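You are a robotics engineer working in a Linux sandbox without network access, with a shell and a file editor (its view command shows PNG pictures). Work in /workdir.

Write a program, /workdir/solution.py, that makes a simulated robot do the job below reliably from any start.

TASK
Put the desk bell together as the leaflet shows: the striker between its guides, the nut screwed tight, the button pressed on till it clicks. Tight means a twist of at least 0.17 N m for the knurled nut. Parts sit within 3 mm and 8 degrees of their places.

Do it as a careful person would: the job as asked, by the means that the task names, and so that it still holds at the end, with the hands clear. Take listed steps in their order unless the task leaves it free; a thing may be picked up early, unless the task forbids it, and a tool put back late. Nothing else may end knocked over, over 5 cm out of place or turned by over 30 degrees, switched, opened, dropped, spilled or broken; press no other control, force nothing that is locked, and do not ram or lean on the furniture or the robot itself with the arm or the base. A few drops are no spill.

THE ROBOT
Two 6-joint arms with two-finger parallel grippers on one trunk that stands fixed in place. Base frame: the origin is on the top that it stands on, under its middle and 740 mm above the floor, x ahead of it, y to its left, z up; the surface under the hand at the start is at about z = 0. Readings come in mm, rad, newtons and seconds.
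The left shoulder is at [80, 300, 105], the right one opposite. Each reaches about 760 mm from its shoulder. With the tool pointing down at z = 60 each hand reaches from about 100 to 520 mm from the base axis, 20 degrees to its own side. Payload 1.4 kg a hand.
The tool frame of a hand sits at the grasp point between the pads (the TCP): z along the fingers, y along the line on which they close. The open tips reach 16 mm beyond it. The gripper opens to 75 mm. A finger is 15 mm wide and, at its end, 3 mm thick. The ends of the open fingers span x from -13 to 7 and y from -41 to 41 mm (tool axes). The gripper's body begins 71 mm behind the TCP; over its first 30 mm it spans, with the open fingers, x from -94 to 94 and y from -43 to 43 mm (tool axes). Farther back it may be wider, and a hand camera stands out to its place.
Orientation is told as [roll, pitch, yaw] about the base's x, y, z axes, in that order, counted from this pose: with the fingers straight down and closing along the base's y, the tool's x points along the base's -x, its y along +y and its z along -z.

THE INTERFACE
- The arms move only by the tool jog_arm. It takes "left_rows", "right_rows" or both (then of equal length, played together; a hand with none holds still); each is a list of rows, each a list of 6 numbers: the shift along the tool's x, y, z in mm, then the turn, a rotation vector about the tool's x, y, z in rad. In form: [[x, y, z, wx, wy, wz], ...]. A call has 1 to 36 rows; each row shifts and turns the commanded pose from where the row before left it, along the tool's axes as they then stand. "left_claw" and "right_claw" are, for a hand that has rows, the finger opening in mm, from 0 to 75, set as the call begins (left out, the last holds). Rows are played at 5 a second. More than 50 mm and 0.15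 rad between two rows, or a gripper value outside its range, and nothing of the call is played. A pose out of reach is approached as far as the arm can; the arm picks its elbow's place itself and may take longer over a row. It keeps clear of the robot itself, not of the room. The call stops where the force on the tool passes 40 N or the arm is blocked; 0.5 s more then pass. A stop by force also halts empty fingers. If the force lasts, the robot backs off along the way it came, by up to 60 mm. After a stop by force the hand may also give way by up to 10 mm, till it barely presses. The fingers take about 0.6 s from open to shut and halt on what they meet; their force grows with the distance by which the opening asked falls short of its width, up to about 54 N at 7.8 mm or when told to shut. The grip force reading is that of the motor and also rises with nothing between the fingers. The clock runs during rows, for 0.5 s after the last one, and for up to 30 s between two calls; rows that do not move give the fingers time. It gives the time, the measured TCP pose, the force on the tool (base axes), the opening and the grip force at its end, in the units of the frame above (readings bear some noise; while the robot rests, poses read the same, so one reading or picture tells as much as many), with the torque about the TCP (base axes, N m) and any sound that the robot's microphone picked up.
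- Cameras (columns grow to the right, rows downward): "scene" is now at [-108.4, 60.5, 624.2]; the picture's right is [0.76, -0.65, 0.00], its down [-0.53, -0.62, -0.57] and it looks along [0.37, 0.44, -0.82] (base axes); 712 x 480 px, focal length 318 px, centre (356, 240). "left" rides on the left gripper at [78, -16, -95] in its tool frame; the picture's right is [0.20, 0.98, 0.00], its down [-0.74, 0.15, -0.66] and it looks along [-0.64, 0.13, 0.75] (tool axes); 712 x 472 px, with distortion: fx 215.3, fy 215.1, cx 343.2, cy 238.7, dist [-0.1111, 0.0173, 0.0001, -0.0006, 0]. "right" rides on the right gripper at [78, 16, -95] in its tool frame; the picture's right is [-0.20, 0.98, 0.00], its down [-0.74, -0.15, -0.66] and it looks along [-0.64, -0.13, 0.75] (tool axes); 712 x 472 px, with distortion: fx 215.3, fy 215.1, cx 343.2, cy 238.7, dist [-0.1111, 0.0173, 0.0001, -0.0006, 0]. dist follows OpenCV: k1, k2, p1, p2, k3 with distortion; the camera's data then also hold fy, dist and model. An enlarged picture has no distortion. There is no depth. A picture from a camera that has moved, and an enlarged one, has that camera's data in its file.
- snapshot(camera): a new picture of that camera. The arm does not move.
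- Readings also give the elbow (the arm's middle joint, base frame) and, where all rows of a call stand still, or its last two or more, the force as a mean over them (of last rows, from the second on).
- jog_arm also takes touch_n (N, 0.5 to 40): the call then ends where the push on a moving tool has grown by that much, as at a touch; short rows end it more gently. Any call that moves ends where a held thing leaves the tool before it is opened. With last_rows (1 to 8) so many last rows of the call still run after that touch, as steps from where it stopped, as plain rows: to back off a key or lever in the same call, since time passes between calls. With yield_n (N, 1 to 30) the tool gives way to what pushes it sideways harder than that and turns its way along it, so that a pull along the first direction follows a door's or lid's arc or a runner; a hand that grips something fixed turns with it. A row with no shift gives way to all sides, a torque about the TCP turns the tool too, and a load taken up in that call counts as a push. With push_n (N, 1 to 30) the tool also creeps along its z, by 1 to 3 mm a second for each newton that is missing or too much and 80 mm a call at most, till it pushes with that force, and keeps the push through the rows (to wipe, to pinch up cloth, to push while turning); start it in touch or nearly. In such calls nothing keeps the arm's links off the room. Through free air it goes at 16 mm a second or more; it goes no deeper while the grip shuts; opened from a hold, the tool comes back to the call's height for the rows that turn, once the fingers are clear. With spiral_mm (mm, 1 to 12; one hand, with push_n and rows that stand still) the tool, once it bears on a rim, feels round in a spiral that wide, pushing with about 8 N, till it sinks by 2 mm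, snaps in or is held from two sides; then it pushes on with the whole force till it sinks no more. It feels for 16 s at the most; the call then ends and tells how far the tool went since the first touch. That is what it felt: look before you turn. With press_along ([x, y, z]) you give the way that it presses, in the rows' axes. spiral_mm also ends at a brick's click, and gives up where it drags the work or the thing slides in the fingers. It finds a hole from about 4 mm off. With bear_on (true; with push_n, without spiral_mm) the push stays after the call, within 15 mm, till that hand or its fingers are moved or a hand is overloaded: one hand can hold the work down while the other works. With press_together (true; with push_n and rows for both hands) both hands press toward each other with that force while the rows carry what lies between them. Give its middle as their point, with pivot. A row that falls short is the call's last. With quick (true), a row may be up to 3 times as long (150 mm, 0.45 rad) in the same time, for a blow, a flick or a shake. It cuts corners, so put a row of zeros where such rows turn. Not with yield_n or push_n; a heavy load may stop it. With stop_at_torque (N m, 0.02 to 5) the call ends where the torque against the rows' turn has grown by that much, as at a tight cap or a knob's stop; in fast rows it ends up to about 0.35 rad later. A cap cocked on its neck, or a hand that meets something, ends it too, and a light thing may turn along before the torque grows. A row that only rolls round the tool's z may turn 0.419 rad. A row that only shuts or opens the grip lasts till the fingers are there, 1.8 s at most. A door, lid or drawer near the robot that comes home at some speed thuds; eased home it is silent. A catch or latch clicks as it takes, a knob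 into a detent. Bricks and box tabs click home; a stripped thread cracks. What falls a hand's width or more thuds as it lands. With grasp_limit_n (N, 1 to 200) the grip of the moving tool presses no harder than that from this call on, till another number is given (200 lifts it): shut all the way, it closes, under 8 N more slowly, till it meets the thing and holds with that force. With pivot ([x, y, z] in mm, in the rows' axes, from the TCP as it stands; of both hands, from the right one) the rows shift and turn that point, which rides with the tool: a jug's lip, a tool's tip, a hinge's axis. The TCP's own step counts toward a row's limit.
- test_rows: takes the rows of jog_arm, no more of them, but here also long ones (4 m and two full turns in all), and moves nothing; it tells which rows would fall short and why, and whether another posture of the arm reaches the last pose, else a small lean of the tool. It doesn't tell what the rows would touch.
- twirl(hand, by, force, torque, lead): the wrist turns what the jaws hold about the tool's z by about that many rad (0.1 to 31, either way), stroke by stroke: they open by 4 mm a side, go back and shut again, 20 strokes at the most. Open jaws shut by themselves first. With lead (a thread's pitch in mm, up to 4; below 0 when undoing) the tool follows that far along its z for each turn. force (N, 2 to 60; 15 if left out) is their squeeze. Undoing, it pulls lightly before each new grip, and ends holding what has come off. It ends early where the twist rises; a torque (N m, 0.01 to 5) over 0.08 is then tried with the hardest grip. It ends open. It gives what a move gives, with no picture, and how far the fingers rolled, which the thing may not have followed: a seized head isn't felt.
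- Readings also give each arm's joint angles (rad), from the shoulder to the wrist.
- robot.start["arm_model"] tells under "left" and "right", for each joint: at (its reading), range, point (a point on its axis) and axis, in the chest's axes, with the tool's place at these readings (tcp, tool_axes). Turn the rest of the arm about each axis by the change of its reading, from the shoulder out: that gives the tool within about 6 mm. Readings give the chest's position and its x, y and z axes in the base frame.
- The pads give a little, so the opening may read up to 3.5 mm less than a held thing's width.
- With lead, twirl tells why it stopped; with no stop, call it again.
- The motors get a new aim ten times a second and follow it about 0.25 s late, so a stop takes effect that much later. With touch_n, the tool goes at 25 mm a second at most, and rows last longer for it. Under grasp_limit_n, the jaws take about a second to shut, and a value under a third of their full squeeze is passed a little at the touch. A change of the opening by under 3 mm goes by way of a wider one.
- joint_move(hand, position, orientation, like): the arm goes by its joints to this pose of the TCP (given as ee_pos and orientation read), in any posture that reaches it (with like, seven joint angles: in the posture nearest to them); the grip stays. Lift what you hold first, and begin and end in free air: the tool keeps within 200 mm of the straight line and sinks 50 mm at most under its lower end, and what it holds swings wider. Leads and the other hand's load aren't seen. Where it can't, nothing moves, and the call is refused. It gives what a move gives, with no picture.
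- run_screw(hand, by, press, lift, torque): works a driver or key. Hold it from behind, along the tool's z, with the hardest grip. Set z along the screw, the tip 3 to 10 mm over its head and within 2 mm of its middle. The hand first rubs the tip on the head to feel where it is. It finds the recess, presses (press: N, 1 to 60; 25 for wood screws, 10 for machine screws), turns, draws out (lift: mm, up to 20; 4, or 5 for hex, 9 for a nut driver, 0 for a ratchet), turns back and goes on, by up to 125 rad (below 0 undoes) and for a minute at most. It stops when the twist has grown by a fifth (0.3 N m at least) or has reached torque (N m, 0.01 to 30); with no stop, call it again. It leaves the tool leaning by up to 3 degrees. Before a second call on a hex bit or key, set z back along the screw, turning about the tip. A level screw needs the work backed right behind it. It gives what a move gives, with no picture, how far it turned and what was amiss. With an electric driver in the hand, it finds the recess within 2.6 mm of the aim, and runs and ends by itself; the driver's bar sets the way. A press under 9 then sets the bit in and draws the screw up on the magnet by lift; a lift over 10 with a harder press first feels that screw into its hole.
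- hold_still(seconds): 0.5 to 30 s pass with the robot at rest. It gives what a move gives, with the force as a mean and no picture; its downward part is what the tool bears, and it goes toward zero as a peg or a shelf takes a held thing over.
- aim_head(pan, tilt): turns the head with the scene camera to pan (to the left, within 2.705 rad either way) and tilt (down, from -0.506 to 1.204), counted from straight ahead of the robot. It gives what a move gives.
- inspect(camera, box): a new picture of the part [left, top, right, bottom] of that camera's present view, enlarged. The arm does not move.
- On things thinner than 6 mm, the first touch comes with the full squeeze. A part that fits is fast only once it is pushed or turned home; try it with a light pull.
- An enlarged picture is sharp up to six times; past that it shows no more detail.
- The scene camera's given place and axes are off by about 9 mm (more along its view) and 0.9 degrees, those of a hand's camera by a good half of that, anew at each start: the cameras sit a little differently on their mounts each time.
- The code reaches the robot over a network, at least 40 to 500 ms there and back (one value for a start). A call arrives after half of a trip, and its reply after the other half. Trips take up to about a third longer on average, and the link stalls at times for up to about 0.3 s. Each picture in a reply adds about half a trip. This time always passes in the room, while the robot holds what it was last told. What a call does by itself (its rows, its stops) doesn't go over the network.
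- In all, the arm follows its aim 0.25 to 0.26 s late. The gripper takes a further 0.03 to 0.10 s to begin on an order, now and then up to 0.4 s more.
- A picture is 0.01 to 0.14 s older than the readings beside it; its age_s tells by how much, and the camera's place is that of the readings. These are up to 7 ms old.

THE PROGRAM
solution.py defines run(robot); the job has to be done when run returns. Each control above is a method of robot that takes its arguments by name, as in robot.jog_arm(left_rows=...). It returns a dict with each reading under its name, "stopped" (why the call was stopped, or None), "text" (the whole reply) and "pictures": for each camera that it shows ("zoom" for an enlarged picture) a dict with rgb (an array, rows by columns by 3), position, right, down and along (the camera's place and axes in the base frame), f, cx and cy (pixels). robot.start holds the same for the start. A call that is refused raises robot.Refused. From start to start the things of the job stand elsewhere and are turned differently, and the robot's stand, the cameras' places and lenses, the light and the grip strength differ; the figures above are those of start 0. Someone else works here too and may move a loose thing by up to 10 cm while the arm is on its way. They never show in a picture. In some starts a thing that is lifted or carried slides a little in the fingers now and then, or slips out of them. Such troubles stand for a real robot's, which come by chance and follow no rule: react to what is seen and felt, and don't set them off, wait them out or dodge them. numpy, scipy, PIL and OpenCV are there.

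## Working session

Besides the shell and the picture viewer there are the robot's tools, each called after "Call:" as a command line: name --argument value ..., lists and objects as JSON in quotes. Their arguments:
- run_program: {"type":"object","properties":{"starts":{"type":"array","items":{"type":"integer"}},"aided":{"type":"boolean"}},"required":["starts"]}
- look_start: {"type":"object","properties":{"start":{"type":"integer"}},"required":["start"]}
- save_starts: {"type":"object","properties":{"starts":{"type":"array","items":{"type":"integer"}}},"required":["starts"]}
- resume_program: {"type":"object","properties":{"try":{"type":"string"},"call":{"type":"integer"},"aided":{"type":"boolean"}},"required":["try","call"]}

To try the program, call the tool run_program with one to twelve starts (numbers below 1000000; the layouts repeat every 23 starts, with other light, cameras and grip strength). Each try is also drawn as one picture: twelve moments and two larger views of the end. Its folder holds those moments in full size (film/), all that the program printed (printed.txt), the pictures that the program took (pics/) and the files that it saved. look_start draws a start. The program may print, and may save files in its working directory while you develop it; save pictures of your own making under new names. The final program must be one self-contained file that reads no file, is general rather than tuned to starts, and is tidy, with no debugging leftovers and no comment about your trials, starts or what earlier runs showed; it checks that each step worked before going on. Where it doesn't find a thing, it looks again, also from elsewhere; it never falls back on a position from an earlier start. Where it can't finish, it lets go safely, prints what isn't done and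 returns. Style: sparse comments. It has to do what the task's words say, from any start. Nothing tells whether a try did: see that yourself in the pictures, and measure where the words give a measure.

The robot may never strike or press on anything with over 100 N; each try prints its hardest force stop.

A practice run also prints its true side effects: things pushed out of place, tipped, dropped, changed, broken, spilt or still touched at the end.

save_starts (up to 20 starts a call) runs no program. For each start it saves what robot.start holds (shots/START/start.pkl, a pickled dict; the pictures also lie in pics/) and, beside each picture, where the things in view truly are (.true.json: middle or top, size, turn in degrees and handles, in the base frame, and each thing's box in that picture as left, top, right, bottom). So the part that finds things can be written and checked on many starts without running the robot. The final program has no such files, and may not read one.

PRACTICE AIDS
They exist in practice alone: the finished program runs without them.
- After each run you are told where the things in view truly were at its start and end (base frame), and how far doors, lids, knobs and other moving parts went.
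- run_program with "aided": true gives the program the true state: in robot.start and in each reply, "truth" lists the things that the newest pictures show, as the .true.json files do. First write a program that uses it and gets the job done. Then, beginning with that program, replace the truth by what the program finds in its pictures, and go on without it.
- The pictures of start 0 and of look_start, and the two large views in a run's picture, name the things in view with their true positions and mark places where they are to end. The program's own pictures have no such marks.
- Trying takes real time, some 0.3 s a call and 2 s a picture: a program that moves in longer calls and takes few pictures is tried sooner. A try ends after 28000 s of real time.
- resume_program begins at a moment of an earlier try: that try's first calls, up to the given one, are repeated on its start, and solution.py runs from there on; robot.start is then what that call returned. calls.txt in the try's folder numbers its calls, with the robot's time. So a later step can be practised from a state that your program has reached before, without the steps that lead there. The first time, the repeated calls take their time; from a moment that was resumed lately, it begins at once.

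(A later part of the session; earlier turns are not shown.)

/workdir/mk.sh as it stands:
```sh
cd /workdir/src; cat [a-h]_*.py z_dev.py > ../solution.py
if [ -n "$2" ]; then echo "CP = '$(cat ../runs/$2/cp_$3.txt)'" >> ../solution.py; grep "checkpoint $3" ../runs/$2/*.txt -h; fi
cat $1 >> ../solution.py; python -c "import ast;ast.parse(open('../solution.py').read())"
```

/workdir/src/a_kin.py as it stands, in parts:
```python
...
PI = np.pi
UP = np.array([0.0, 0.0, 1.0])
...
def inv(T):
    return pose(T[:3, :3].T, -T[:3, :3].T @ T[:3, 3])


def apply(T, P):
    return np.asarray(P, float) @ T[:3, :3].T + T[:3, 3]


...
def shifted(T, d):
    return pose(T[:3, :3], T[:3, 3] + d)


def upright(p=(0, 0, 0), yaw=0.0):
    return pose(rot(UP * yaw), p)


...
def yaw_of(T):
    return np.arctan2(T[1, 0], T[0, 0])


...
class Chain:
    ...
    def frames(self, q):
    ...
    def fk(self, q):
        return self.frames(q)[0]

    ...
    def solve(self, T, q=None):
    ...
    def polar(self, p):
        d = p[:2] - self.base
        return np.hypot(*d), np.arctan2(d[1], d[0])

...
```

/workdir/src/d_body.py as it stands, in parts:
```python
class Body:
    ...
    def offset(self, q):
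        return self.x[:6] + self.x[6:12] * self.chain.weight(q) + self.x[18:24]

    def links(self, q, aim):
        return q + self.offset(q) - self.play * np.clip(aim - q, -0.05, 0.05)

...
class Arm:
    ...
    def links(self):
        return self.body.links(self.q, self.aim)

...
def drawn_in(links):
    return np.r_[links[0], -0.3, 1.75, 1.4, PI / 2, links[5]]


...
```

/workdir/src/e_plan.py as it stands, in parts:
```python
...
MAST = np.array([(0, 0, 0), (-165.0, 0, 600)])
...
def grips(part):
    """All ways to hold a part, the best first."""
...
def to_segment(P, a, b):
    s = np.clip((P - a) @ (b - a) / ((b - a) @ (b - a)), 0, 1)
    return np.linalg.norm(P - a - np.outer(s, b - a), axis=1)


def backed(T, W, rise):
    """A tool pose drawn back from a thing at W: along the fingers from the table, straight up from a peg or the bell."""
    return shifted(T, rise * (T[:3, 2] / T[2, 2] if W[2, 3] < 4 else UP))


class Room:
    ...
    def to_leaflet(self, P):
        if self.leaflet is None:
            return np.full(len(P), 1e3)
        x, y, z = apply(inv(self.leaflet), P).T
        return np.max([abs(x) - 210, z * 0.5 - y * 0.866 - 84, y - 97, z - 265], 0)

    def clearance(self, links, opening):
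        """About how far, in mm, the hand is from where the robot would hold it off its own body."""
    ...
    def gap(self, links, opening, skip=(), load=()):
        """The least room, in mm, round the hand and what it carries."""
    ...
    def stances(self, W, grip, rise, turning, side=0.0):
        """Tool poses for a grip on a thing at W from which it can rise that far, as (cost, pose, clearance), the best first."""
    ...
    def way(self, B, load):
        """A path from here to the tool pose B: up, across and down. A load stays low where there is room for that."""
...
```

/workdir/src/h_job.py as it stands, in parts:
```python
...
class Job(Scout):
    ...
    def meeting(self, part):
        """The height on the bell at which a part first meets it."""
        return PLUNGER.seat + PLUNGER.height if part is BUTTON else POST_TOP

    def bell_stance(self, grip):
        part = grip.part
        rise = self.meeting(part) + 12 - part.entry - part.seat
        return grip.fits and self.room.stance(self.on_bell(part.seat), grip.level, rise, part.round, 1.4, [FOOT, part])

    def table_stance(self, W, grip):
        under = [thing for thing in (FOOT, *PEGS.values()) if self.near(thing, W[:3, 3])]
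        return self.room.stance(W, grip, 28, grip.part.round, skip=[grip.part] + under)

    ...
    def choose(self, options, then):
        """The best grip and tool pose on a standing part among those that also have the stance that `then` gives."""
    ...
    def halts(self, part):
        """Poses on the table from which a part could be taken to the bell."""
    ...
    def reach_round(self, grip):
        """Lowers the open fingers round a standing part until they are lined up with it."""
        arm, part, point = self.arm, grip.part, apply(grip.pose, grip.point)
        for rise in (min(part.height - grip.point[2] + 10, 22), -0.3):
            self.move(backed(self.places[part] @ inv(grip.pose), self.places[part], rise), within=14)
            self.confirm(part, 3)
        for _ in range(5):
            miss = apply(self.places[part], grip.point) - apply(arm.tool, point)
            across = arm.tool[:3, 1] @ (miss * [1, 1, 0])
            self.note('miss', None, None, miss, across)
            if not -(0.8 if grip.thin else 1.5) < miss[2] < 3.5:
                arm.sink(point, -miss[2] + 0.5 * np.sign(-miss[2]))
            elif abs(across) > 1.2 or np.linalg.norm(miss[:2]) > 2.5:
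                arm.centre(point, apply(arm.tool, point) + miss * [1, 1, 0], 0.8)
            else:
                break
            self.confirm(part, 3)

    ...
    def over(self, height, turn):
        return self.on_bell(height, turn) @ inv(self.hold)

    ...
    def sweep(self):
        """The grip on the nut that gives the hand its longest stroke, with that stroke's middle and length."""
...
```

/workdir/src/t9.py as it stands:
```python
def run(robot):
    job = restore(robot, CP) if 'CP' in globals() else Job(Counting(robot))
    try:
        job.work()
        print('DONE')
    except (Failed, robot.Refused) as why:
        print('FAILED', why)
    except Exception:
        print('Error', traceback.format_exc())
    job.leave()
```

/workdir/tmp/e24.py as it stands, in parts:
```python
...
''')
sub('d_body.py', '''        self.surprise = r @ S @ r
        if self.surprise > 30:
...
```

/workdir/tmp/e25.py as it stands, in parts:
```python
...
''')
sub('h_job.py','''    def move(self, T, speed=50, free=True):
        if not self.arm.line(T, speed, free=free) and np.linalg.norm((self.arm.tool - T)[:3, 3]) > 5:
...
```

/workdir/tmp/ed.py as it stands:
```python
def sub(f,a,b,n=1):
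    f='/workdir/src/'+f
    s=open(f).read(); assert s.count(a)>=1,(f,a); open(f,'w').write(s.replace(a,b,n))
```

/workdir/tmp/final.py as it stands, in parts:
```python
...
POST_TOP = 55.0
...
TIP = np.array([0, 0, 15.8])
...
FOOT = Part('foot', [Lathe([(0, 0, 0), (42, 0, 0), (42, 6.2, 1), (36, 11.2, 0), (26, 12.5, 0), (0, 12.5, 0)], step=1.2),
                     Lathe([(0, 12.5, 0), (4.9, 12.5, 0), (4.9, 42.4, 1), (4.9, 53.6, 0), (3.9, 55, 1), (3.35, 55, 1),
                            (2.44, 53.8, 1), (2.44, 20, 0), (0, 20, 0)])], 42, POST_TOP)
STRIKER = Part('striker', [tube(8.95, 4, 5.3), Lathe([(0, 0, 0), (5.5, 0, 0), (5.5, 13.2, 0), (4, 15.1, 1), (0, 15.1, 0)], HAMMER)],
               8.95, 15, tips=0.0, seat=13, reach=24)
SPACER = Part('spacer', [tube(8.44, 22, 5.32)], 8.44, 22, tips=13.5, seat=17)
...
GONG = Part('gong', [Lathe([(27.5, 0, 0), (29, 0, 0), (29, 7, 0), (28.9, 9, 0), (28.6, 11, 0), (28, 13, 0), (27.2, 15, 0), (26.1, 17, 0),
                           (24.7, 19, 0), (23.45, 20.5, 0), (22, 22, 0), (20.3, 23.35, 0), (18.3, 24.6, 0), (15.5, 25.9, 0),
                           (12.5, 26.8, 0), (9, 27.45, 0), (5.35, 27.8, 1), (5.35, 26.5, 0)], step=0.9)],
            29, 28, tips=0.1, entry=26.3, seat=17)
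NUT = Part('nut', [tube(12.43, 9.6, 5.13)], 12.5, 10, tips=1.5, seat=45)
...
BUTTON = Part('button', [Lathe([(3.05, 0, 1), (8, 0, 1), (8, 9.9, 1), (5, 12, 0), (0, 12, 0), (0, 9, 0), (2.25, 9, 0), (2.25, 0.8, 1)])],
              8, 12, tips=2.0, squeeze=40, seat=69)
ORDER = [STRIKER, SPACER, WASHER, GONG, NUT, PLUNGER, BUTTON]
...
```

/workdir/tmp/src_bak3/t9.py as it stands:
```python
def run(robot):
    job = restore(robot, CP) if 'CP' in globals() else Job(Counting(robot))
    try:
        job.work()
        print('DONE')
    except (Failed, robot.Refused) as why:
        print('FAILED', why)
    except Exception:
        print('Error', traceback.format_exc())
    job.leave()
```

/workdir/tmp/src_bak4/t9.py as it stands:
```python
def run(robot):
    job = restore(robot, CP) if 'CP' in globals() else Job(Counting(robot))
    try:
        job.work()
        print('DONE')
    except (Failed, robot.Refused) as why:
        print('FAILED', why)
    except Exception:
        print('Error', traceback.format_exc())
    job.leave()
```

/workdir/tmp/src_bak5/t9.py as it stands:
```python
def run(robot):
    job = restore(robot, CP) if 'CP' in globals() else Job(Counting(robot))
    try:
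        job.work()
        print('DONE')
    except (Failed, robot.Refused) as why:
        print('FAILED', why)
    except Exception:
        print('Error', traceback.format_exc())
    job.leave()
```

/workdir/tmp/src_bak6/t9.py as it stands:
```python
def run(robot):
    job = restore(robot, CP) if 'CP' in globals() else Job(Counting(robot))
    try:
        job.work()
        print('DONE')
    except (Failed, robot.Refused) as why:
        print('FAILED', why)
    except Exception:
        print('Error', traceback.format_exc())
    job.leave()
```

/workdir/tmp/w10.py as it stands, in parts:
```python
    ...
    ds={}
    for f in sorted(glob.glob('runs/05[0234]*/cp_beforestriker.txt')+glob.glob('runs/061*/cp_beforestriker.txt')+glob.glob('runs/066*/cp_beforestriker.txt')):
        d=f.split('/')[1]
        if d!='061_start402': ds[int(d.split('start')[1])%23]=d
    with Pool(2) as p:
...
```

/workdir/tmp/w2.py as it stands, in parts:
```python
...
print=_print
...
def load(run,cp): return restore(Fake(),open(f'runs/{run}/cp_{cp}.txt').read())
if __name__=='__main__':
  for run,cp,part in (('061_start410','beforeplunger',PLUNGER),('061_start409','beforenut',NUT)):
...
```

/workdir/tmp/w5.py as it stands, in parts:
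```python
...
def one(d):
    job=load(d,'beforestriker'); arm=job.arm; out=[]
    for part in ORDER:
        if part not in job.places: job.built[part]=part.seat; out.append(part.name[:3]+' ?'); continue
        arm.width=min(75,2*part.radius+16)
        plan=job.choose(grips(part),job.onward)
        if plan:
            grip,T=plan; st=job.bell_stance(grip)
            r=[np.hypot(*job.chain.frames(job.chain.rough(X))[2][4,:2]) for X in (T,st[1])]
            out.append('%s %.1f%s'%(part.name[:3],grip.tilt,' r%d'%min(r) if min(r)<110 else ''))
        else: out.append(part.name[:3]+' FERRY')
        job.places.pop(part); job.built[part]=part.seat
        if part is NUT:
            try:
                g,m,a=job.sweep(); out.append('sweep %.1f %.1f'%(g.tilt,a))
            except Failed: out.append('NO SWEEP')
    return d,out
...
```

```bash
cd /workdir && cat > tmp/e26.py <<'E'
from ed import sub
sub('d_body.py','np.r_[links[0], -0.3, 1.75, 1.4, PI / 2, links[5]]','np.r_[links[0], -0.65, 2.08, 1.4, PI / 2, links[5]]')
E
./py tmp/e26.py; ./py tmp/w11.py | grep -v " [48]0 up\| 130 up"; ./py tmp/w10.py
```

```text
066_start422 beforestriker [-11.22 254.81  -0.  ] -0.7 a [2.35 0.29 2.2  1.35 1.49 0.09] b [ 1.42 -0.08  2.27  1.1   2.26 -1.35] [(np.float64(18.3), np.float64(18.5)), (np.float64(6.0), np.float64(82.1))]
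80 0 up [ 8.53 10.8 ] across [-25.38   1.96] inw [ 6.  10.8] down [ 6.   82.05]
110 0 up [5.05 4.61] across [-4.62  0.18] inw [5.05 4.61] down [ 6.   82.06]
150 0 None
200 0 None
200 40 None
200 80 None
31
066_start422 beforebutton [-19.61 246.94  -0.  ] -0.55 a [2.28 0.15 2.24 1.29 1.47 0.16] b [ 1.35 -0.14  2.23  1.11  2.12 -1.45] [(np.float64(22.0), np.float64(22.6)), (np.float64(6.0), np.float64(91.0))]
80 0 up [18.9 21.7] across [-25.83   7.41] inw [ 6.  21.7] down [ 6.   91.03]
110 0 up [14.07 16.02] across [-5.02  6.74] inw [14.07 16.02] down [ 6.   91.03]
150 0 None
200 0 None
200 40 None
28
061_start405 beforestriker [ 92.63 -33.57  -0.  ] -0.42 a [1.14 0.49 1.67 1.16 1.19 1.1 ] b [ 1.95 -0.37  2.34  1.24  1.99 -1.41] [(np.float64(34.9), np.float64(36.1)), (np.float64(6.0), np.float64(39.1))]
80 0 up [34.92 36.05] across [-36.23  -8.86] inw [ 5.98 24.94] down [ 5.98 39.11]
110 0 up [34.92 36.05] across [-36.1   -3.06] inw [28.65 28.71] down [ 6.   39.11]
150 0 up [34.92 36.05] across [-28.91   7.15] inw [29.15 32.58] down [ 6.   39.11]
200 0 up [34.92 36.05] across [-21.15  15.6 ] inw [28.6  29.07] down [ 6.   39.11]
50
061_start405 beforebutton [ 86.35 -25.93  -0.  ] -0.55 a [1.13 0.64 1.51 1.34 1.14 0.86] b [ 2.07 -0.47  2.45  1.2   2.12 -1.48] [(np.float64(44.7), np.float64(35.3)), (np.float64(6.0), np.float64(41.5))]
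80 0 up [44.74 35.28] across [-44.5 -14.8] inw [ 5.98 29.53] down [ 5.98 41.49]
110 0 up [44.74 35.28] across [-37.21  -6.53] inw [29.94 29.69] down [ 6.   41.51]
150 0 up [44.74 35.28] across [-29.19   3.88] inw [29.07 29.96] down [ 6.   41.51]
200 0 up [44.74 35.28] across [-26.3   10.14] inw [28.24 30.7 ] down [ 6.   41.51]
54
0 066_start414 st 75/80 sp 66/77 wa 66/78 go 56/76 nu 64/77 pl 62/76 bu 84/90
1 066_start415 st 62/78 sp 69/97 wa 74/95 go 77/80 nu 77/82 pl 74/96 but tilt -0.4 r 82 c 15 bell 96 y.out -0.77| bu 97/110
2 066_start416 st 77/80 sp 65/76 wa 63/77 go 65/76 nu 57/76 pl 61/76 bu 81/86
3 066_start417 st 78/84 sp 59/77 wa 67/81 go 77/80 nu 63/76 pl 64/77 bu 80/88
4 066_start418 st 78/80 sp 57/77 wa 64/77 go 65/77 nu 57/77 pl 63/76 but tilt -0.3 r 98 c 13 bell 218 y.out -0.74| bu 82/88
5 066_start419 st 61/77 sp 66/86 wa 78/103 go 61/77 nu 64/76 pl 72/90 but tilt -0.3 r 96 c 13 bell 87 y.out -0.60| bu 77/87
6 066_start420 st 59/78 sp 67/78 wa 73/90 go 61/79 nu 65/76 pl 71/90 bu 80/86
7 066_start421 st 77/81 sp 65/90 wa 68/82 go 77/80 nu 56/77 pl 68/82 bu 81/85
8 066_start422 st 55/76 sp 60/77 wa 60/76 go 98/109 nu 75/80 pl 62/77 but tilt -0.7 r 84 c 6 bell 68 y.out -0.34| bu 116/160
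9 061_start400 st 107/146 sp 56/76 wa 66/77 go 75/81 nu 75/79 pl 67/82 bu 82/87
10 066_start424 st 63/76 sp 75/80 wa 68/79 go 78/82 nu 55/76 pl 66/80 but FERRY
11 054_start241 st 64/77 sp 57/77 wa 63/76 go 65/77 nu 58/77 pl 60/76 bu 86/97
12 061_start403 st 55/77 sp 65/87 wa 61/77 go 64/77 nu 57/77 pl 64/78 bu 79/86
13 061_start404 st 77/84 sp 61/78 wa 74/95 go 59/76 nu 64/77 pl 72/91 bu 81/86
14 061_start405 str tilt 0.0 r 84 c 0 bell 23 y.out 0.95| st 76/84 sp 76/80 wa 63/77 go 60/77 nu 68/79 pl 60/77 bu 138/157
15 061_start406 st 58/77 sp 75/80 wa 64/77 go 65/77 nu 65/77 pl 66/80 but tilt -0.1 r 201 c 15 bell 169 y.out -0.92| bu 101/110
16 061_start407 st 77/80 sp 65/76 wa 68/81 go 64/76 nu 64/76 pl 69/85 but tilt -0.4 r 79 c 15 bell 173 y.out -0.80| bu 97/109
17 061_start408 str FERRY sp 57/76 wa 64/77 go 74/80 nu 64/76 pl 64/78 bu 79/85
18 061_start409 st 64/77 sp 57/77 wa 67/77 go 74/80 nut tilt -0.3 r 102 c 15 bell 105 y.out -0.56| nu 99/110 pl 66/79 bu 78/86
19 061_start410 st 57/77 sp 57/77 wa 76/79 go 77/83 nu 57/77 pl 95/109 but tilt -0.3 r 115 c 12 bell 228 y.out 0.85| bu 83/89
20 061_start411 st 56/77 sp 71/98 wa 65/77 go 66/77 nu 64/77 pl 67/82 bu 80/86
21 066_start412 st 62/79 sp 65/77 wa 73/92 go 60/77 nu 59/77 pl 71/90 bu 81/86
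22 066_start413 st 63/84 sp 61/77 wa 56/77 go 56/74 nu 59/77 pl 61/77 bu 79/85
```

```bash
cd /workdir && cat > tmp/w13.py <<'E'
from w2 import *
import glob
from multiprocessing import Pool
def put(job,q): job.arm.q=q-job.body.offset(q); job.arm.aim=job.arm.q.copy()
def worst(job,path,load):
    room,w=job.room,job.arm.width
    return min(min(room.gap(q,w,load=load),room.clearance(q,w)) for q in path)
def one(args):
    d,seed=args
    rng=np.random.default_rng(seed)
    job=load(d,'beforestriker'); arm=job.arm; out=[]; ch=job.chain
    mv=[FOOT,STRIKER,SPACER,GONG,NUT,BUTTON][seed%6]
    if mv not in job.places: return d,None,[]
    for _ in range(100):
        a=rng.uniform(0,2*PI); p=job.places[mv][:3,3]+rng.uniform(40,100)*np.array([np.cos(a),np.sin(a),0])
        dx=abs(p[:2]-ch.base)
        if p[0]>-15+mv.reach and np.linalg.norm(p)>60+mv.reach and (dx[0]>36+mv.reach+8 or dx[1]>100+mv.reach+8) and job.room.to_leaflet(p[None])[0]>mv.reach+15 and all(np.linalg.norm((W[:3,3]-p)[:2])>o.reach+mv.reach+20 for o,W in job.places.items() if o is not mv): break
    job.places[mv]=upright(p,yaw_of(job.places[mv])+rng.uniform(-.3,.3))
    for part in ORDER:
        if part not in job.places: job.built[part]=part.seat; continue
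        arm.width=min(75,2*part.radius+16)
        plan=job.choose(grips(part),job.onward)
        if plan:
            grip,T=plan; st=job.bell_stance(grip); W=T@grip.pose
            try:
                g=worst(job,job.room.way(backed(T,W,28),()),())
                if g<-3: out.append('%s to %.0f'%(part.name[:3],g))
            except Again: out.append(part.name[:3]+' NO WAY TO')
            job.places.pop(part); job.grip=grip; arm.width=grip.width
            put(job,ch.solve(backed(T,W,26)))
            turn=yaw_of(inv(job.places[FOOT])@st[1]@job.hold)
            B=job.over(max(job.meeting(part)-part.entry,POST_TOP)+11,turn)
            try:
                g=worst(job,job.room.way(B,job.load()),job.load())
                if g<-3: out.append('%s back %.0f'%(part.name[:3],g))
            except Again: out.append(part.name[:3]+' NO WAY')
            job.grip=None; put(job,ch.solve(shifted(B,UP*10)))
        else:
            options=[g for g in grips(part) if job.room.stances(job.places[part],g,28,part.round)]
            ok=any(job.choose(options,lambda g: job.table_stance(S,g.level)) for S in (job.halts(part) if options else ()))
            if not ok: out.append(part.name[:3]+' UNREACHABLE')
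            job.places.pop(part)
        job.built[part]=part.seat
        if part is NUT:
            try: job.sweep()
            except Failed: out.append('NO SWEEP')
    return d,(mv.name,p[:2].round(),np.round(ch.polar(p),1)),out
if __name__=='__main__':
    ds={}
    for f in sorted(glob.glob('runs/05[0234]*/cp_beforestriker.txt')+glob.glob('runs/061*/cp_beforestriker.txt')+glob.glob('runs/066*/cp_beforestriker.txt')):
        d=f.split('/')[1]
        if d!='061_start402': ds[int(d.split('start')[1])%23]=d
    n=bad=0
    with Pool(2) as p:
        for d,m,o in p.imap(one,[(ds[k],k*600+s) for k in sorted(ds) for s in range(12)]):
            n+=1
            if o: print(int(d.split('start')[1])%23,m,*o,flush=True)
    print(n)
E
time ./py tmp/w13.py
```

```text
10 ('foot', array([231., 228.]), array([185.3,  -0.4])) but UNREACHABLE
10 ('striker', array([131., 334.]), array([79.2,  0.4])) but UNREACHABLE
10 ('spacer', array([117., 173.]), array([139.3,  -1.1])) but UNREACHABLE
10 ('gong', array([129.,   4.]), array([303.7,  -1.3])) but UNREACHABLE
10 ('nut', array([125., 166.]), array([148.6,  -1.1])) but UNREACHABLE
10 ('foot', array([304., 111.]), array([309.1,  -0.7])) but UNREACHABLE
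10 ('striker', array([239., 289.]), array([179.9,  -0.1])) but UNREACHABLE
10 ('spacer', array([170., 132.]), array([200.9,  -1. ])) but UNREACHABLE
10 ('gong', array([270.,  25.]), array([346.1,  -0.9])) but UNREACHABLE
10 ('nut', array([  2., 142.]), array([168.5,  -1.9])) but UNREACHABLE
14 ('foot', array([ 55., 105.]), array([195.5,  -1.6])) str back -19 spa to -11
14 ('spacer', array([130., 420.]), array([139.,   1.])) str back -17 spa to -16
14 ('gong', array([307.,  -1.]), array([389.2,  -0.9])) str back -17 spa to -13
14 ('nut', array([86., 43.]), array([258.8,  -1.5])) str back -17 spa to -13
14 ('button', array([145., -84.]), array([393.6,  -1.4])) str back -17 spa to -13
14 ('spacer', array([143., 482.]), array([199.4,   1.1])) str back -17 spa to -15
14 ('gong', array([234., -11.]), array([356.5,  -1.1])) str back -17 spa to -13
14 ('nut', array([83., 19.]), array([282. ,  -1.5])) str back -17 spa to -13
14 ('button', array([152., -53.]), array([365.2,  -1.3])) str back -17 spa to -13
276
real	4m12.879s
user	8m18.472s
sys	0m0.187s
```

```bash
cd /workdir && cat > tmp/w14.py <<'E'
from w13 import *
job=load('061_start405','beforestriker'); arm=job.arm; ch=job.chain; room=job.room
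part=STRIKER; arm.width=34
grip,T=job.choose(grips(part),job.onward); st=job.bell_stance(grip); W=T@grip.pose
print({p.name:X[:2,3] for p,X in job.places.items()},grip.tilt,grip.width)
job.places.pop(part); job.grip=grip; arm.width=grip.width
put(job,ch.solve(backed(T,W,26)))
turn=yaw_of(inv(job.places[FOOT])@st[1]@job.hold)
B=job.over(max(job.meeting(part)-part.entry,POST_TOP)+11,turn)
for q in [arm.links]+room.way(B,job.load()): print(q,apply(ch.fk(q),TIP),'%.1f %.1f'%(room.gap(q,arm.width,load=job.load()),room.clearance(q,arm.width)),np.hypot(*ch.frames(q)[2][3:,:2].T), to_segment(ch.frames(q)[2][3:],*MAST))
E
./py tmp/w14.py; grep "grip " runs/061_start405/log.txt
```

```text
{'button': array([ 92.63, -33.57]), 'washer': array([238.4 , 265.01]), 'nut': array([134.91,  25.84]), 'striker': array([  3.62, 236.83]), 'plunger': array([212.42, 359.62]), 'foot': array([104.79, 119.03]), 'gong': array([215.68,  24.77]), 'spacer': array([ 90.5 , 474.47])} 0 11
[ 2.92 -0.49  2.51  1.31  1.54 -1.42] [-15.18 244.21  33.26] 20.0 11.4 [280.14 282.74 280.67] [268.71 267.2  274.67]
[ 2.93 -0.51  2.47  1.36  1.55 -1.41] [-16.84 243.87  46.71] 32.9 14.3 [281.71 284.57 281.96] [271.09 268.73 276.  ]
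[ 2.96 -0.56  2.38  1.47  1.56 -1.38] [-16.85 243.93  73.8 ] 33.0 14.2 [284.49 287.58 284.44] [276.9  272.26 279.49]
[ 2.97 -0.59  2.34  1.52  1.57 -1.37] [-15.19 244.25  87.27] 29.4 14.3 [285.74 288.75 285.61] [280.43 274.34 281.7 ]
[ 2.94 -0.58  2.33  1.52  1.57 -1.37] [-15.5  241.74  87.69] 30.8 16.1 [282.54 284.99 282.65] [276.76 270.09 278.43]
[ 2.87 -0.56  2.32  1.51  1.57 -1.39] [-15.97 234.12  88.82] 35.2 21.1 [272.71 273.53 273.56] [265.64 257.29 268.51]
[ 2.75 -0.52  2.29  1.5   1.57 -1.43] [-15.3  221.31  90.32] 42.7 29.1 [255.72 253.97 257.87] [247.03 235.9  251.77]
[ 2.59 -0.47  2.26  1.49  1.58 -1.47] [-11.58 203.78  91.72] 53.0 39.4 [231.35 226.28 235.46] [221.65 206.64 228.67]
[ 2.42 -0.41  2.23  1.48  1.58 -1.52] [ -2.91 183.06  92.57] 60.9 46.3 [200.43 191.46 207.25] [191.96 171.83 201.12]
[ 2.23 -0.35  2.2   1.46  1.59 -1.57] [ 11.55 161.76  92.61] 51.8 49.8 [165.58 152.23 175.89] [162.9  136.39 173.06]
[ 2.06 -0.29  2.16  1.45  1.59 -1.62] [ 30.82 142.84  91.8 ] 27.0 41.4 [131.46 113.34 145.88] [141.5  108.41 150.16]
[ 1.9  -0.24  2.13  1.44  1.6  -1.66] [ 51.97 128.51  90.41] 3.6 33.8 [104.25  81.62 122.64] [133.15  96.56 137.34]
[ 1.78 -0.21  2.11  1.43  1.6  -1.7 ] [ 71.01 119.39  88.88] -13.8 24.6 [ 88.9   64.17 109.63] [135.97 100.28 134.64]
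[ 1.71 -0.18  2.09  1.42  1.6  -1.72] [ 84.16 114.74  87.7 ] -17.4 22.4 [ 84.15  60.58 105.18] [142.21 108.63 136.86]
[ 1.68 -0.17  2.09  1.42  1.6  -1.73] [ 88.84 113.36  87.26] -16.9 22.3 [ 83.7   61.14 104.5 ] [145.09 112.4  138.34]
[ 1.68 -0.17  2.1   1.41  1.6  -1.73] [ 88.84 113.29  83.75] -16.9 21.8 [ 83.63  61.08 104.43] [144.26 111.55 137.63]
[ 1.68 -0.17  2.13  1.38  1.6  -1.73] [ 88.86 113.29  76.76] -16.9 20.8 [ 83.63  61.09 104.43] [142.71 109.92 136.33]
[ 1.68 -0.16  2.14  1.36  1.6  -1.73] [ 88.87 113.36  73.27] -16.8 20.4 [ 83.71  61.16 104.51] [141.98 109.16 135.75]
 117.3 grip striker 0 11 True [ 2.91 -0.44  2.59  1.18  1.54 -1.42]
 236.9 grip spacer 0 16.880 False [-1.43 -0.14  2.34  0.94  1.57  0.14]
 285.8 grip washer 0 22 False [ 0.13 -0.13  2.34  0.93  1.57  0.13]
 357.3 grip gong 0 58 False [1.05 0.4  1.79 0.96 1.57 0.06]
 408.3 grip nut 0 25.000 False [ 1.32  0.29  1.94  0.92  1.57 -0.06]
 478.3 regrip [-0.73 -1.58 -0.47] [-0.23  0.85 -0.78]
 522.3 regrip [-0.52 -1.46  0.04] [ 1.05  0.01 -0.28]
 551.8 regrip [-0.89 -1.41  0.12] [-0.48  0.17 -0.3 ]
 579.8 regrip [-0.48 -0.78 -0.69] [ 0.1   0.27 -0.92]
 609.3 regrip [-1.4  -2.11  0.83] [-0.   -0.09  0.29]
 637.1 regrip [-0.44 -0.89 -0.81] [-0.54  0.07 -1.12]
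 665.0 regrip [-1.02 -1.35  0.63] [-0.1  -0.29  0.18]
 699.1 regrip [-1.65  0.07  0.  ] [-0.37 -0.31 -0.36]
 729.5 regrip [-0.07 -0.42  0.42] [-0.07 -0.42  0.42]
 764.9 regrip [-0.93  0.14 -0.03] [-0.03  0.2  -0.35]
 784.7 grip plunger 0 9.000 False [-0.42 -0.24  2.27  1.11  1.57 -0.03]
 845.5 grip button -0.300 16 False [1.2  0.39 1.88 0.93 1.28 1.39]
```

```bash
cd /workdir && sh mk.sh t9.py 066_start424 beforebutton
```

```text
checkpoint beforebutton after call 452
```

Call:
resume_program --try "066_start424" --call 452

```text
start 424: the program ran to its end; ended at 717 s after 108 calls; force stops 0; side effects: none; picture: runs/069_start424/film.png
truly, at the start (base frame, mm): bell foot middle [235.0, 174.0, 28.0], turned -118.0 degrees; bell striker middle [172.0, 316.0, 8.0], turned -123.0 degrees; bell spacer middle [140.0, 221.0, 11.0], turned 76.0 degrees; fibre washer middle [412.0, 274.0, 16.0], turned -108.0 degrees; bell gong middle [170.0, 70.0, 14.0], turned -14.0 degrees; bell plunger middle [442.0, 368.0, 36.0], turned -108.0 degrees; knurled nut middle [80.0, 136.0, 5.0], turned 11.0 degrees; bell button middle [23.0, 166.0, 6.0], turned -121.0 degrees; bell parts board middle [427.0, 321.0, 13.0], turned -108.0 degrees; bell leaflet middle [445.0, 30.0, 133.0], turned -123.0 degrees
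truly, at the end (base frame, mm): bell foot middle [234.0, 174.0, 28.0], turned -120.0 degrees; bell gong middle [235.0, 173.0, 31.0], turned 94.0 degrees; bell plunger middle [234.0, 174.0, 48.0], turned -68.0 degrees; knurled nut middle [234.0, 174.0, 50.0], turned -70.0 degrees; bell button middle [234.0, 174.0, 75.0], turned -178.0 degrees; bell leaflet middle [445.0, 30.0, 133.0], turned -123.0 degrees; bell parts board middle [429.0, 320.0, 13.0], turned -109.0 degrees
DONE
```

```bash
cd /workdir && cut -c1-200 runs/069_start424/log.txt | head -60
```

```text
checkpoint beforebutton after call 452
 651.9 [1] button 0.821 True [ 39.29 160.12  -0.  ] -0.000 moved [ 8.82 -5.79 -0.  ] sur 0.004 scale 0.999
 651.9 grip button -0.300 16 True [ 1.47  0.07  2.31  1.06  1.37 -0.03]
 665.1 [2] button 0.750 True [ 38.93 160.42   0.02] 97.500 moved [-0.37  0.31  0.02] sur 1.369 scale 1.002
 667.4 [3] button 0.735 True [ 38.82 160.3    0.03] 97.500 moved [-0.1  -0.13  0.02] sur 1.320 scale 1.004
 668.9 [4] button 0.735 True [ 38.65 160.57   0.04] 97.500 moved [-0.17  0.28  0.  ] sur 5.053 scale 1.002
 668.9 miss [-0.99 -0.71 -2.13] -1.053
 670.5 [5] button 0.735 True [ 38.58 160.6    0.03] 97.500 moved [-0.07  0.03 -0.  ] sur 1.296 scale 0.999
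 670.5 miss [-0.97 -0.56 -1.68] -1.022
 672.0 [6] button 0.717 True [ 38.59 160.49   0.04] 97.500 moved [ 0.01 -0.11  0.  ] sur 11.964 scale 1.001
 672.0 miss [-1.04 -0.28 -1.77] -1.047
 673.4 [7] button 0.716 True [ 38.58 160.51   0.04] 97.500 moved [-0.01  0.02  0.01] sur 1.242 scale 1.002
 673.4 miss [-1.01 -0.7  -1.96] -1.072
 674.9 [8] button 0.716 True [ 38.52 160.48   0.04] 97.500 moved [-0.06 -0.03 -0.  ] sur 9.496 scale 1.000
 674.9 miss [-0.77 -0.38 -1.71] -0.802
 676.4 [9] button 0.712 True [ 38.56 160.43   0.04] 97.500 moved [ 0.04 -0.05  0.  ] sur 4.486 scale 1.001
 676.4 before [-0.35  1.26 -1.94]
 678.9 shut 14.800 37.600
 678.9 [10] held button 0.587 d [ 0.09 -1.08  1.61] [10.6  -0.01 -0.01] y -0.307 scale 1.012
 681.5 [11] held button 0.606 d [-0.33 -0.35 -0.98] [0.23 0.25 0.  ] y 0.132 scale 0.992
 687.1 [12] held button 0.642 d [0.11 0.01 0.23] [-0.48 -0.13  0.  ] y 0.050 scale 1.002
 687.1 [13] foot 0.798 True [253.95 173.13   0.06] -117.780 moved [0.37 0.13 0.2 ] sur 2.093 scale 1.002
 690.0 [14] held button 0.608 d [-0.16 -0.26 -0.5 ] [-0.48 -0.12  0.  ] y 0.336 scale 0.996
 690.0 [15] foot 0.769 True [253.97 172.89   0.11] -117.780 moved [ 0.02 -0.24  0.05] sur 9.273 scale 1.003
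 690.0 aside [ 1.26 -0.24] gap 3.432 lean [-0.15  0.2 ]
 693.6 centred [ 0.05 -0.27]
 693.6 [16] held button 0.597 d [0.1  0.18 0.39] [-0.79 -0.03 -0.  ] y 0.102 scale 1.003
 693.6 [17] foot 0.814 True [253.74 172.85   0.11] -117.780 moved [-0.22 -0.04 -0.01] sur 15.981 scale 0.999
 693.6 aside [-0.47 -0.57] gap 4.107 lean [-1.33  0.53]
 700.1 centred [ 0.17 -0.04]
 700.1 [18] held button 0.751 d [ 0.06 -0.02  0.2 ] [-0.96  0.11 -0.  ] y 0.147 scale 1.002
 700.1 [19] foot 0.784 True [253.71 172.91   0.13] -117.780 moved [-0.03  0.06  0.02] sur 1.220 scale 1.002
 700.1 aside [0.06 0.04] gap 4.132 lean [-1.6  1.5]
 702.0 [20] held button 0.923 d [ 0.    0.05 -0.04] [-0.43  0.02 -0.  ] y 0.113 scale 1.000
 702.0 [21] foot 0.807 True [253.6  172.68   0.15] -117.780 moved [-0.11 -0.23  0.03] sur 1.766 scale 1.002
 702.0 entered [-0.41 -0.73 -4.33] [-1.3, 1.1, 0.6]
 703.8 press 6 [1.1, 1.1, 2.5] [-2.22 -0.51 74.35] False
 704.8 SOUND/STOP jog_arm snap None
 704.8 press 11 [2.7, 0.6, 6.1] [-2.16 -0.08 72.44] True
 710.2 [22] foot 0.786 True [253.57 172.5    0.2 ] -117.780 moved [-0.03 -0.17  0.04] sur 2.380 scale 1.004
 710.2 [23] on bell button 0.841 [-0.08 -0.3  69.37] [ 0.23 -0.33 68.21] [0.4  0.11 0.  ]
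DONE
```

```bash
cd /workdir && cat > tmp/e27.py <<'E'
from ed import sub
sub('h_job.py','''        for _ in range(5):
            miss = apply(self.places[part], grip.point) - apply(arm.tool, point)''','''        for may_sink in (True, True, True, False):
            miss = apply(self.places[part], grip.point) - apply(arm.tool, point)''')
sub('h_job.py','''            if not -(0.8 if grip.thin else 1.5) < miss[2] < 3.5:''','''            if may_sink and not -(0.8 if grip.thin else 1.5) < miss[2] < 3.5:''')
E
./py tmp/e27.py; sh mk.sh t9.py; python -c "
print([(s,s%23) for s in (447,470,428,451,445,425,426,427,429,430,431,432)])"
```

```text
[(447, 10), (470, 10), (428, 14), (451, 14), (445, 8), (425, 11), (426, 12), (427, 13), (429, 15), (430, 16), (431, 17), (432, 18)]
```

Call:
run_program --starts '[447,470,428,445,425,426,427,429,430,431,432,433]'

```text
start 447: the program ran to its end; ended at 744 s after 590 calls; force stops 0; side effects: none; picture: runs/070_start447/film.png
truly, at the start (base frame, mm): bell foot middle [235.0, 174.0, 28.0], turned -118.0 degrees; bell striker middle [172.0, 316.0, 8.0], turned -123.0 degrees; bell spacer middle [140.0, 221.0, 11.0], turned 76.0 degrees; fibre washer middle [412.0, 274.0, 16.0], turned -108.0 degrees; bell gong middle [170.0, 70.0, 14.0], turned -14.0 degrees; bell plunger middle [442.0, 368.0, 36.0], turned -108.0 degrees; knurled nut middle [80.0, 136.0, 5.0], turned 11.0 degrees; bell button middle [23.0, 166.0, 6.0], turned -121.0 degrees; bell parts board middle [427.0, 321.0, 13.0], turned -108.0 degrees; bell leaflet middle [445.0, 30.0, 133.0], turned -123.0 degrees
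truly, at the end (base frame, mm): bell foot middle [234.0, 174.0, 28.0], turned -120.0 degrees; fibre washer middle [235.0, 174.0, 41.0], turned -87.0 degrees; bell gong middle [235.0, 174.0, 31.0], turned -91.0 degrees; bell plunger middle [234.0, 174.0, 48.0], turned 124.0 degrees; knurled nut middle [234.0, 174.0, 50.0], turned 111.0 degrees; bell button middle [234.0, 174.0, 75.0], turned -175.0 degrees; bell leaflet middle [445.0, 30.0, 133.0], turned -123.0 degrees; bell parts board middle [429.0, 321.0, 13.0], turned -109.0 degrees
DONE

start 470: the program ran to its end; ended at 780 s after 566 calls; force stops 0; side effects: none; picture: runs/070_start470/film.png
truly, at the start (base frame, mm): bell foot middle [235.0, 174.0, 28.0], turned -118.0 degrees; bell striker middle [172.0, 316.0, 8.0], turned -123.0 degrees; bell spacer middle [140.0, 221.0, 11.0], turned 76.0 degrees; fibre washer middle [412.0, 274.0, 16.0], turned -108.0 degrees; bell gong middle [170.0, 70.0, 14.0], turned -14.0 degrees; bell plunger middle [442.0, 368.0, 36.0], turned -108.0 degrees; knurled nut middle [80.0, 136.0, 5.0], turned 11.0 degrees; bell button middle [23.0, 166.0, 6.0], turned -121.0 degrees; bell parts board middle [427.0, 321.0, 13.0], turned -108.0 degrees; bell leaflet middle [445.0, 30.0, 133.0], turned -123.0 degrees
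truly, at the end (base frame, mm): bell foot middle [235.0, 175.0, 28.0], turned -120.0 degrees; fibre washer middle [235.0, 175.0, 41.0], turned -90.0 degrees; bell gong middle [235.0, 175.0, 31.0], turned 97.0 degrees; bell plunger middle [235.0, 175.0, 48.0], turned -67.0 degrees; knurled nut middle [235.0, 175.0, 50.0], turned 115.0 degrees; bell button middle [235.0, 175.0, 75.0], turned 41.0 degrees; bell leaflet middle [445.0, 30.0, 133.0], turned -123.0 degrees; bell parts board middle [428.0, 322.0, 13.0], turned -108.0 degrees
DONE

start 428: the program ran to its end; ended at 855 s after 605 calls; force stops 0; side effects: none; picture: runs/070_start428/film.png
truly, at the start (base frame, mm): bell foot middle [112.0, 118.0, 28.0], turned -159.0 degrees; bell striker middle [1.0, 240.0, 8.0], turned 149.0 degrees; bell spacer middle [103.0, 468.0, 11.0], turned 17.0 degrees; fibre washer middle [244.0, 266.0, 16.0], turned -74.0 degrees; bell gong middle [224.0, 23.0, 14.0], turned 39.0 degrees; bell plunger middle [217.0, 362.0, 36.0], turned -74.0 degrees; knurled nut middle [143.0, 23.0, 5.0], turned 119.0 degrees; bell button middle [101.0, -37.0, 6.0], turned 113.0 degrees; bell leaflet middle [436.0, 237.0, 133.0], turned -101.0 degrees; bell parts board middle [230.0, 315.0, 13.0], turned -74.0 degrees; printer hood middle [215.0, -550.0, 40.0], turned -90.0 degrees; ribbon cassette middle [95.0, -540.0, 14.0], turned -90.0 degrees
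truly, at the end (base frame, mm): bell foot middle [112.0, 118.0, 28.0], turned -162.0 degrees; fibre washer middle [112.0, 119.0, 41.0], turned -74.0 degrees; bell gong middle [111.0, 119.0, 31.0], turned 138.0 degrees; bell plunger middle [112.0, 118.0, 48.0], turned 95.0 degrees; knurled nut middle [112.0, 118.0, 50.0], turned -161.0 degrees; bell button middle [112.0, 118.0, 75.0], turned -80.0 degrees; printer hood middle [215.0, -550.0, 40.0], turned -90.0 degrees; bell parts board middle [230.0, 314.0, 13.0], turned -74.0 degrees; bell leaflet middle [436.0, 237.0, 133.0], turned -101.0 degrees
DONE

start 445: the program ran to its end; ended at 760 s after 553 calls; force stops 0; side effects: none; picture: runs/070_start445/film.png
truly, at the start (base frame, mm): bell foot middle [221.0, 127.0, 28.0], turned 98.0 degrees; bell striker middle [299.0, 369.0, 8.0], turned 177.0 degrees; bell spacer middle [363.0, 449.0, 11.0], turned -25.0 degrees; fibre washer middle [310.0, 279.0, 16.0], turned -153.0 degrees; bell gong middle [148.0, 241.0, 14.0], turned 55.0 degrees; bell plunger middle [398.0, 325.0, 36.0], turned -153.0 degrees; knurled nut middle [115.0, 70.0, 5.0], turned 23.0 degrees; bell button middle [-8.0, 249.0, 6.0], turned -35.0 degrees; bell parts board middle [354.0, 302.0, 13.0], turned -153.0 degrees; bell leaflet middle [357.0, -45.0, 133.0], turned -147.0 degrees
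truly, at the end (base frame, mm): bell foot middle [221.0, 129.0, 28.0], turned 95.0 degrees; bell striker middle [220.0, 137.0, 20.0], turned 94.0 degrees; bell spacer middle [221.0, 128.0, 28.0], turned 169.0 degrees; fibre washer middle [221.0, 128.0, 41.0], turned 64.0 degrees; bell gong middle [221.0, 129.0, 31.0], turned 91.0 degrees; bell plunger middle [221.0, 129.0, 48.0], turned 68.0 degrees; knurled nut middle [221.0, 129.0, 50.0], turned -55.0 degrees; bell button middle [221.0, 129.0, 75.0], turned -6.0 degrees; bell leaflet middle [357.0, -45.0, 133.0], turned -147.0 degrees; bell parts board middle [356.0, 303.0, 13.0], turned -153.0 degrees
DONE

start 425: the program ran to its end; ended at 747 s after 527 calls; force stops 0; side effects: none; picture: runs/070_start425/film.png
truly, at the start (base frame, mm): bell foot middle [421.0, 333.0, 28.0], turned -166.0 degrees; bell striker middle [278.0, 403.0, 8.0], turned -177.0 degrees; bell spacer middle [422.0, 522.0, 11.0], turned -174.0 degrees; fibre washer middle [528.0, 430.0, 16.0], turned -168.0 degrees; bell gong middle [289.0, 193.0, 14.0], turned 55.0 degrees; bell plunger middle [625.0, 449.0, 36.0], turned -168.0 degrees; knurled nut middle [212.0, 389.0, 5.0], turned -33.0 degrees; bell button middle [166.0, 196.0, 6.0], turned -71.0 degrees; bell leaflet middle [470.0, 96.0, 133.0], turned -129.0 degrees; bell parts board middle [577.0, 440.0, 13.0], turned -168.0 degrees
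truly, at the end (base frame, mm): bell foot middle [417.0, 334.0, 28.0], turned -170.0 degrees; bell striker middle [410.0, 332.0, 20.0], turned -175.0 degrees; bell spacer middle [417.0, 333.0, 28.0], turned -167.0 degrees; fibre washer middle [417.0, 334.0, 41.0], turned 65.0 degrees; bell gong middle [417.0, 334.0, 31.0], turned 126.0 degrees; bell plunger middle [417.0, 333.0, 48.0], turned 101.0 degrees; knurled nut middle [417.0, 334.0, 50.0], turned -4.0 degrees; bell button middle [417.0, 333.0, 75.0], turned 28.0 degrees; bell leaflet middle [470.0, 96.0, 133.0], turned -129.0 degrees; bell parts board middle [576.0, 440.0, 13.0], turned -168.0 degrees
DONE

start 426: the program ran to its end; ended at 748 s after 513 calls; force stops 0; side effects: none; picture: runs/070_start426/film.png
truly, at the start (base frame, mm): bell foot middle [285.0, 145.0, 28.0], turned 62.0 degrees; bell striker middle [249.0, 495.0, 8.0], turned 167.0 degrees; bell spacer middle [583.0, 450.0, 11.0], turned 129.0 degrees; fibre washer middle [384.0, 399.0, 16.0], turned -129.0 degrees; bell gong middle [259.0, 322.0, 14.0], turned 5.0 degrees; bell plunger middle [447.0, 476.0, 36.0], turned -129.0 degrees; knurled nut middle [151.0, 196.0, 5.0], turned -159.0 degrees; bell button middle [101.0, 123.0, 6.0], turned 105.0 degrees; bell parts board middle [416.0, 438.0, 13.0], turned -129.0 degrees; bell leaflet middle [485.0, 40.0, 133.0], turned -139.0 degrees
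truly, at the end (base frame, mm): bell foot middle [284.0, 146.0, 28.0], turned 59.0 degrees; bell striker middle [288.0, 153.0, 20.0], turned 55.0 degrees; bell spacer middle [284.0, 147.0, 28.0], turned -13.0 degrees; bell gong middle [285.0, 147.0, 31.0], turned 157.0 degrees; bell plunger middle [284.0, 146.0, 48.0], turned 90.0 degrees; knurled nut middle [284.0, 146.0, 50.0], turned 66.0 degrees; bell button middle [284.0, 146.0, 75.0], turned 45.0 degrees; bell leaflet middle [485.0, 40.0, 133.0], turned -139.0 degrees; bell parts board middle [417.0, 439.0, 13.0], turned -129.0 degrees
DONE

start 427: the program ran to its end; ended at 662 s after 485 calls; force stops 0; side effects: none; picture: runs/070_start427/film.png
truly, at the start (base frame, mm): bell foot middle [229.0, 451.0, 28.0], turned 60.0 degrees; bell striker middle [348.0, 485.0, 8.0], turned -7.0 degrees; bell spacer middle [418.0, 269.0, 11.0], turned -23.0 degrees; fibre washer middle [445.0, 533.0, 16.0], turned -103.0 degrees; bell gong middle [372.0, 354.0, 14.0], turned -14.0 degrees; bell plunger middle [468.0, 630.0, 36.0], turned -103.0 degrees; knurled nut middle [229.0, 332.0, 5.0], turned 110.0 degrees; bell button middle [190.0, 258.0, 6.0], turned 109.0 degrees; bell parts board middle [456.0, 582.0, 13.0], turned -103.0 degrees
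truly, at the end (base frame, mm): bell foot middle [227.0, 449.0, 28.0], turned 58.0 degrees; bell spacer middle [227.0, 449.0, 28.0], turned 122.0 degrees; bell gong middle [227.0, 449.0, 31.0], turned 107.0 degrees; bell plunger middle [228.0, 449.0, 48.0], turned -178.0 degrees; knurled nut middle [227.0, 449.0, 50.0], turned -165.0 degrees; bell button middle [228.0, 449.0, 75.0], turned -137.0 degrees; bell parts board middle [458.0, 583.0, 13.0], turned -104.0 degrees
DONE

start 429: the program ran to its end; ended at 1442 s after 945 calls; force stops 0; side effects: none; picture: runs/070_start429/film.png
truly, at the start (base frame, mm): bell foot middle [343.0, 260.0, 28.0], turned -42.0 degrees; bell striker middle [214.0, 327.0, 8.0], turned -77.0 degrees; bell spacer middle [321.0, 358.0, 11.0], turned 49.0 degrees; fibre washer middle [444.0, 340.0, 16.0], turned -118.0 degrees; bell gong middle [170.0, 142.0, 14.0], turned 120.0 degrees; bell plunger middle [492.0, 428.0, 36.0], turned -118.0 degrees; knurled nut middle [226.0, 255.0, 5.0], turned -114.0 degrees; bell button middle [70.0, 99.0, 6.0], turned 84.0 degrees; bell parts board middle [468.0, 384.0, 13.0], turned -118.0 degrees; bell leaflet middle [547.0, 172.0, 133.0], turned -131.0 degrees
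truly, at the end (base frame, mm): bell foot middle [341.0, 260.0, 28.0], turned -44.0 degrees; bell spacer middle [341.0, 260.0, 28.0], turned 116.0 degrees; fibre washer middle [341.0, 260.0, 41.0], turned -52.0 degrees; bell gong middle [341.0, 259.0, 31.0], turned -108.0 degrees; bell plunger middle [341.0, 259.0, 48.0], turned 105.0 degrees; knurled nut middle [341.0, 260.0, 50.0], turned -18.0 degrees; bell button middle [341.0, 259.0, 75.0], turned 7.0 degrees; bell leaflet middle [547.0, 172.0, 133.0], turned -131.0 degrees; bell parts board middle [469.0, 385.0, 13.0], turned -119.0 degrees
DONE

start 430: the program ran to its end; ended at 720 s after 546 calls; force stops 0; side effects: none; picture: runs/070_start430/film.png
truly, at the start (base frame, mm): bell foot middle [423.0, 288.0, 28.0], turned 134.0 degrees; bell striker middle [326.0, 339.0, 8.0], turned -80.0 degrees; bell spacer middle [410.0, 406.0, 11.0], turned 54.0 degrees; fibre washer middle [523.0, 378.0, 16.0], turned -121.0 degrees; bell gong middle [281.0, 100.0, 14.0], turned -28.0 degrees; knurled nut middle [258.0, 337.0, 5.0], turned 150.0 degrees; bell button middle [120.0, 234.0, 6.0], turned 64.0 degrees; bell parts board middle [548.0, 420.0, 13.0], turned -121.0 degrees; bell leaflet middle [524.0, 91.0, 133.0], turned -127.0 degrees
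truly, at the end (base frame, mm): bell foot middle [421.0, 287.0, 28.0], turned 130.0 degrees; bell striker middle [417.0, 293.0, 20.0], turned 129.0 degrees; bell spacer middle [421.0, 287.0, 28.0], turned -64.0 degrees; fibre washer middle [422.0, 288.0, 41.0], turned -61.0 degrees; bell gong middle [421.0, 288.0, 31.0], turned -82.0 degrees; knurled nut middle [421.0, 287.0, 50.0], turned 28.0 degrees; bell button middle [421.0, 287.0, 75.0], turned -19.0 degrees; bell leaflet middle [524.0, 91.0, 133.0], turned -127.0 degrees; bell parts board middle [548.0, 420.0, 13.0], turned -121.0 degrees
DONE

start 431: the program ran to its end; ended at 717 s after 547 calls; force stops 0; side effects: none; picture: runs/070_start431/film.png
truly, at the start (base frame, mm): bell foot middle [363.0, 373.0, 28.0], turned 7.0 degrees; bell striker middle [251.0, 495.0, 8.0], turned -136.0 degrees; bell spacer middle [320.0, 581.0, 11.0], turned 171.0 degrees; fibre washer middle [456.0, 446.0, 16.0], turned -152.0 degrees; bell gong middle [298.0, 224.0, 14.0], turned 15.0 degrees; bell plunger middle [544.0, 493.0, 36.0], turned -152.0 degrees; knurled nut middle [257.0, 400.0, 5.0], turned -118.0 degrees; bell button middle [278.0, 316.0, 6.0], turned -167.0 degrees; bell parts board middle [500.0, 470.0, 13.0], turned -152.0 degrees
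truly, at the end (base frame, mm): bell foot middle [362.0, 377.0, 28.0], turned -6.0 degrees; bell striker middle [370.0, 376.0, 20.0], turned -11.0 degrees; bell spacer middle [363.0, 377.0, 28.0], turned 17.0 degrees; fibre washer middle [363.0, 377.0, 41.0], turned -49.0 degrees; bell gong middle [363.0, 377.0, 31.0], turned 169.0 degrees; bell plunger middle [362.0, 376.0, 48.0], turned 125.0 degrees; knurled nut middle [362.0, 377.0, 50.0], turned -25.0 degrees; bell button middle [362.0, 377.0, 75.0], turned 132.0 degrees; bell parts board middle [501.0, 470.0, 13.0], turned -152.0 degrees; bell leaflet middle [577.0, 122.0, 133.0], turned -137.0 degrees
DONE

start 432: the program ran to its end; ended at 1149 s after 927 calls; force stops 0; side effects: none; picture: runs/070_start432/film.png
truly, at the start (base frame, mm): bell foot middle [284.0, 239.0, 28.0], turned -50.0 degrees; bell striker middle [174.0, 290.0, 8.0], turned -14.0 degrees; bell spacer middle [333.0, 399.0, 11.0], turned -106.0 degrees; fibre washer middle [376.0, 315.0, 16.0], turned -140.0 degrees; bell gong middle [187.0, 137.0, 14.0], turned 99.0 degrees; knurled nut middle [120.0, 212.0, 5.0], turned 175.0 degrees; bell button middle [104.0, 120.0, 6.0], turned 22.0 degrees; bell parts board middle [415.0, 347.0, 13.0], turned -140.0 degrees; bell leaflet middle [504.0, 59.0, 133.0], turned -130.0 degrees
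truly, at the end (base frame, mm): bell foot middle [283.0, 241.0, 28.0], turned -52.0 degrees; bell spacer middle [284.0, 241.0, 28.0], turned 116.0 degrees; fibre washer middle [283.0, 241.0, 41.0], turned 83.0 degrees; bell gong middle [283.0, 241.0, 31.0], turned 14.0 degrees; knurled nut middle [283.0, 241.0, 50.0], turned 59.0 degrees; bell button middle [276.0, 370.0, 6.0], turned 59.0 degrees; bell parts board middle [416.0, 348.0, 13.0], turned -140.0 degrees; bell leaflet middle [504.0, 59.0, 133.0], turned -130.0 degrees
FAILED the button did not go down

start 433: the program ran to its end; ended at 905 s after 759 calls; force stops 0; side effects: none; picture: runs/070_start433/film.png
truly, at the start (base frame, mm): bell foot middle [388.0, 360.0, 28.0], turned 60.0 degrees; bell spacer middle [202.0, 369.0, 11.0], turned 25.0 degrees; fibre washer middle [551.0, 398.0, 16.0], turned -137.0 degrees; bell gong middle [342.0, 260.0, 14.0], turned -44.0 degrees; bell plunger middle [625.0, 465.0, 36.0], turned -137.0 degrees; knurled nut middle [279.0, 387.0, 5.0], turned 124.0 degrees; bell button middle [123.0, 390.0, 6.0], turned -112.0 degrees
truly, at the end (base frame, mm): bell foot middle [387.0, 359.0, 28.0], turned 58.0 degrees; bell spacer middle [387.0, 359.0, 28.0], turned -106.0 degrees; bell gong middle [388.0, 360.0, 31.0], turned 151.0 degrees; bell plunger middle [387.0, 359.0, 48.0], turned 151.0 degrees; knurled nut middle [387.0, 359.0, 50.0], turned 5.0 degrees; bell button middle [387.0, 359.0, 75.0], turned -87.0 degrees; bell parts board middle [585.0, 430.0, 13.0], turned -137.0 degrees; bell leaflet middle [618.0, 180.0, 133.0], turned -131.0 degrees
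DONE
```

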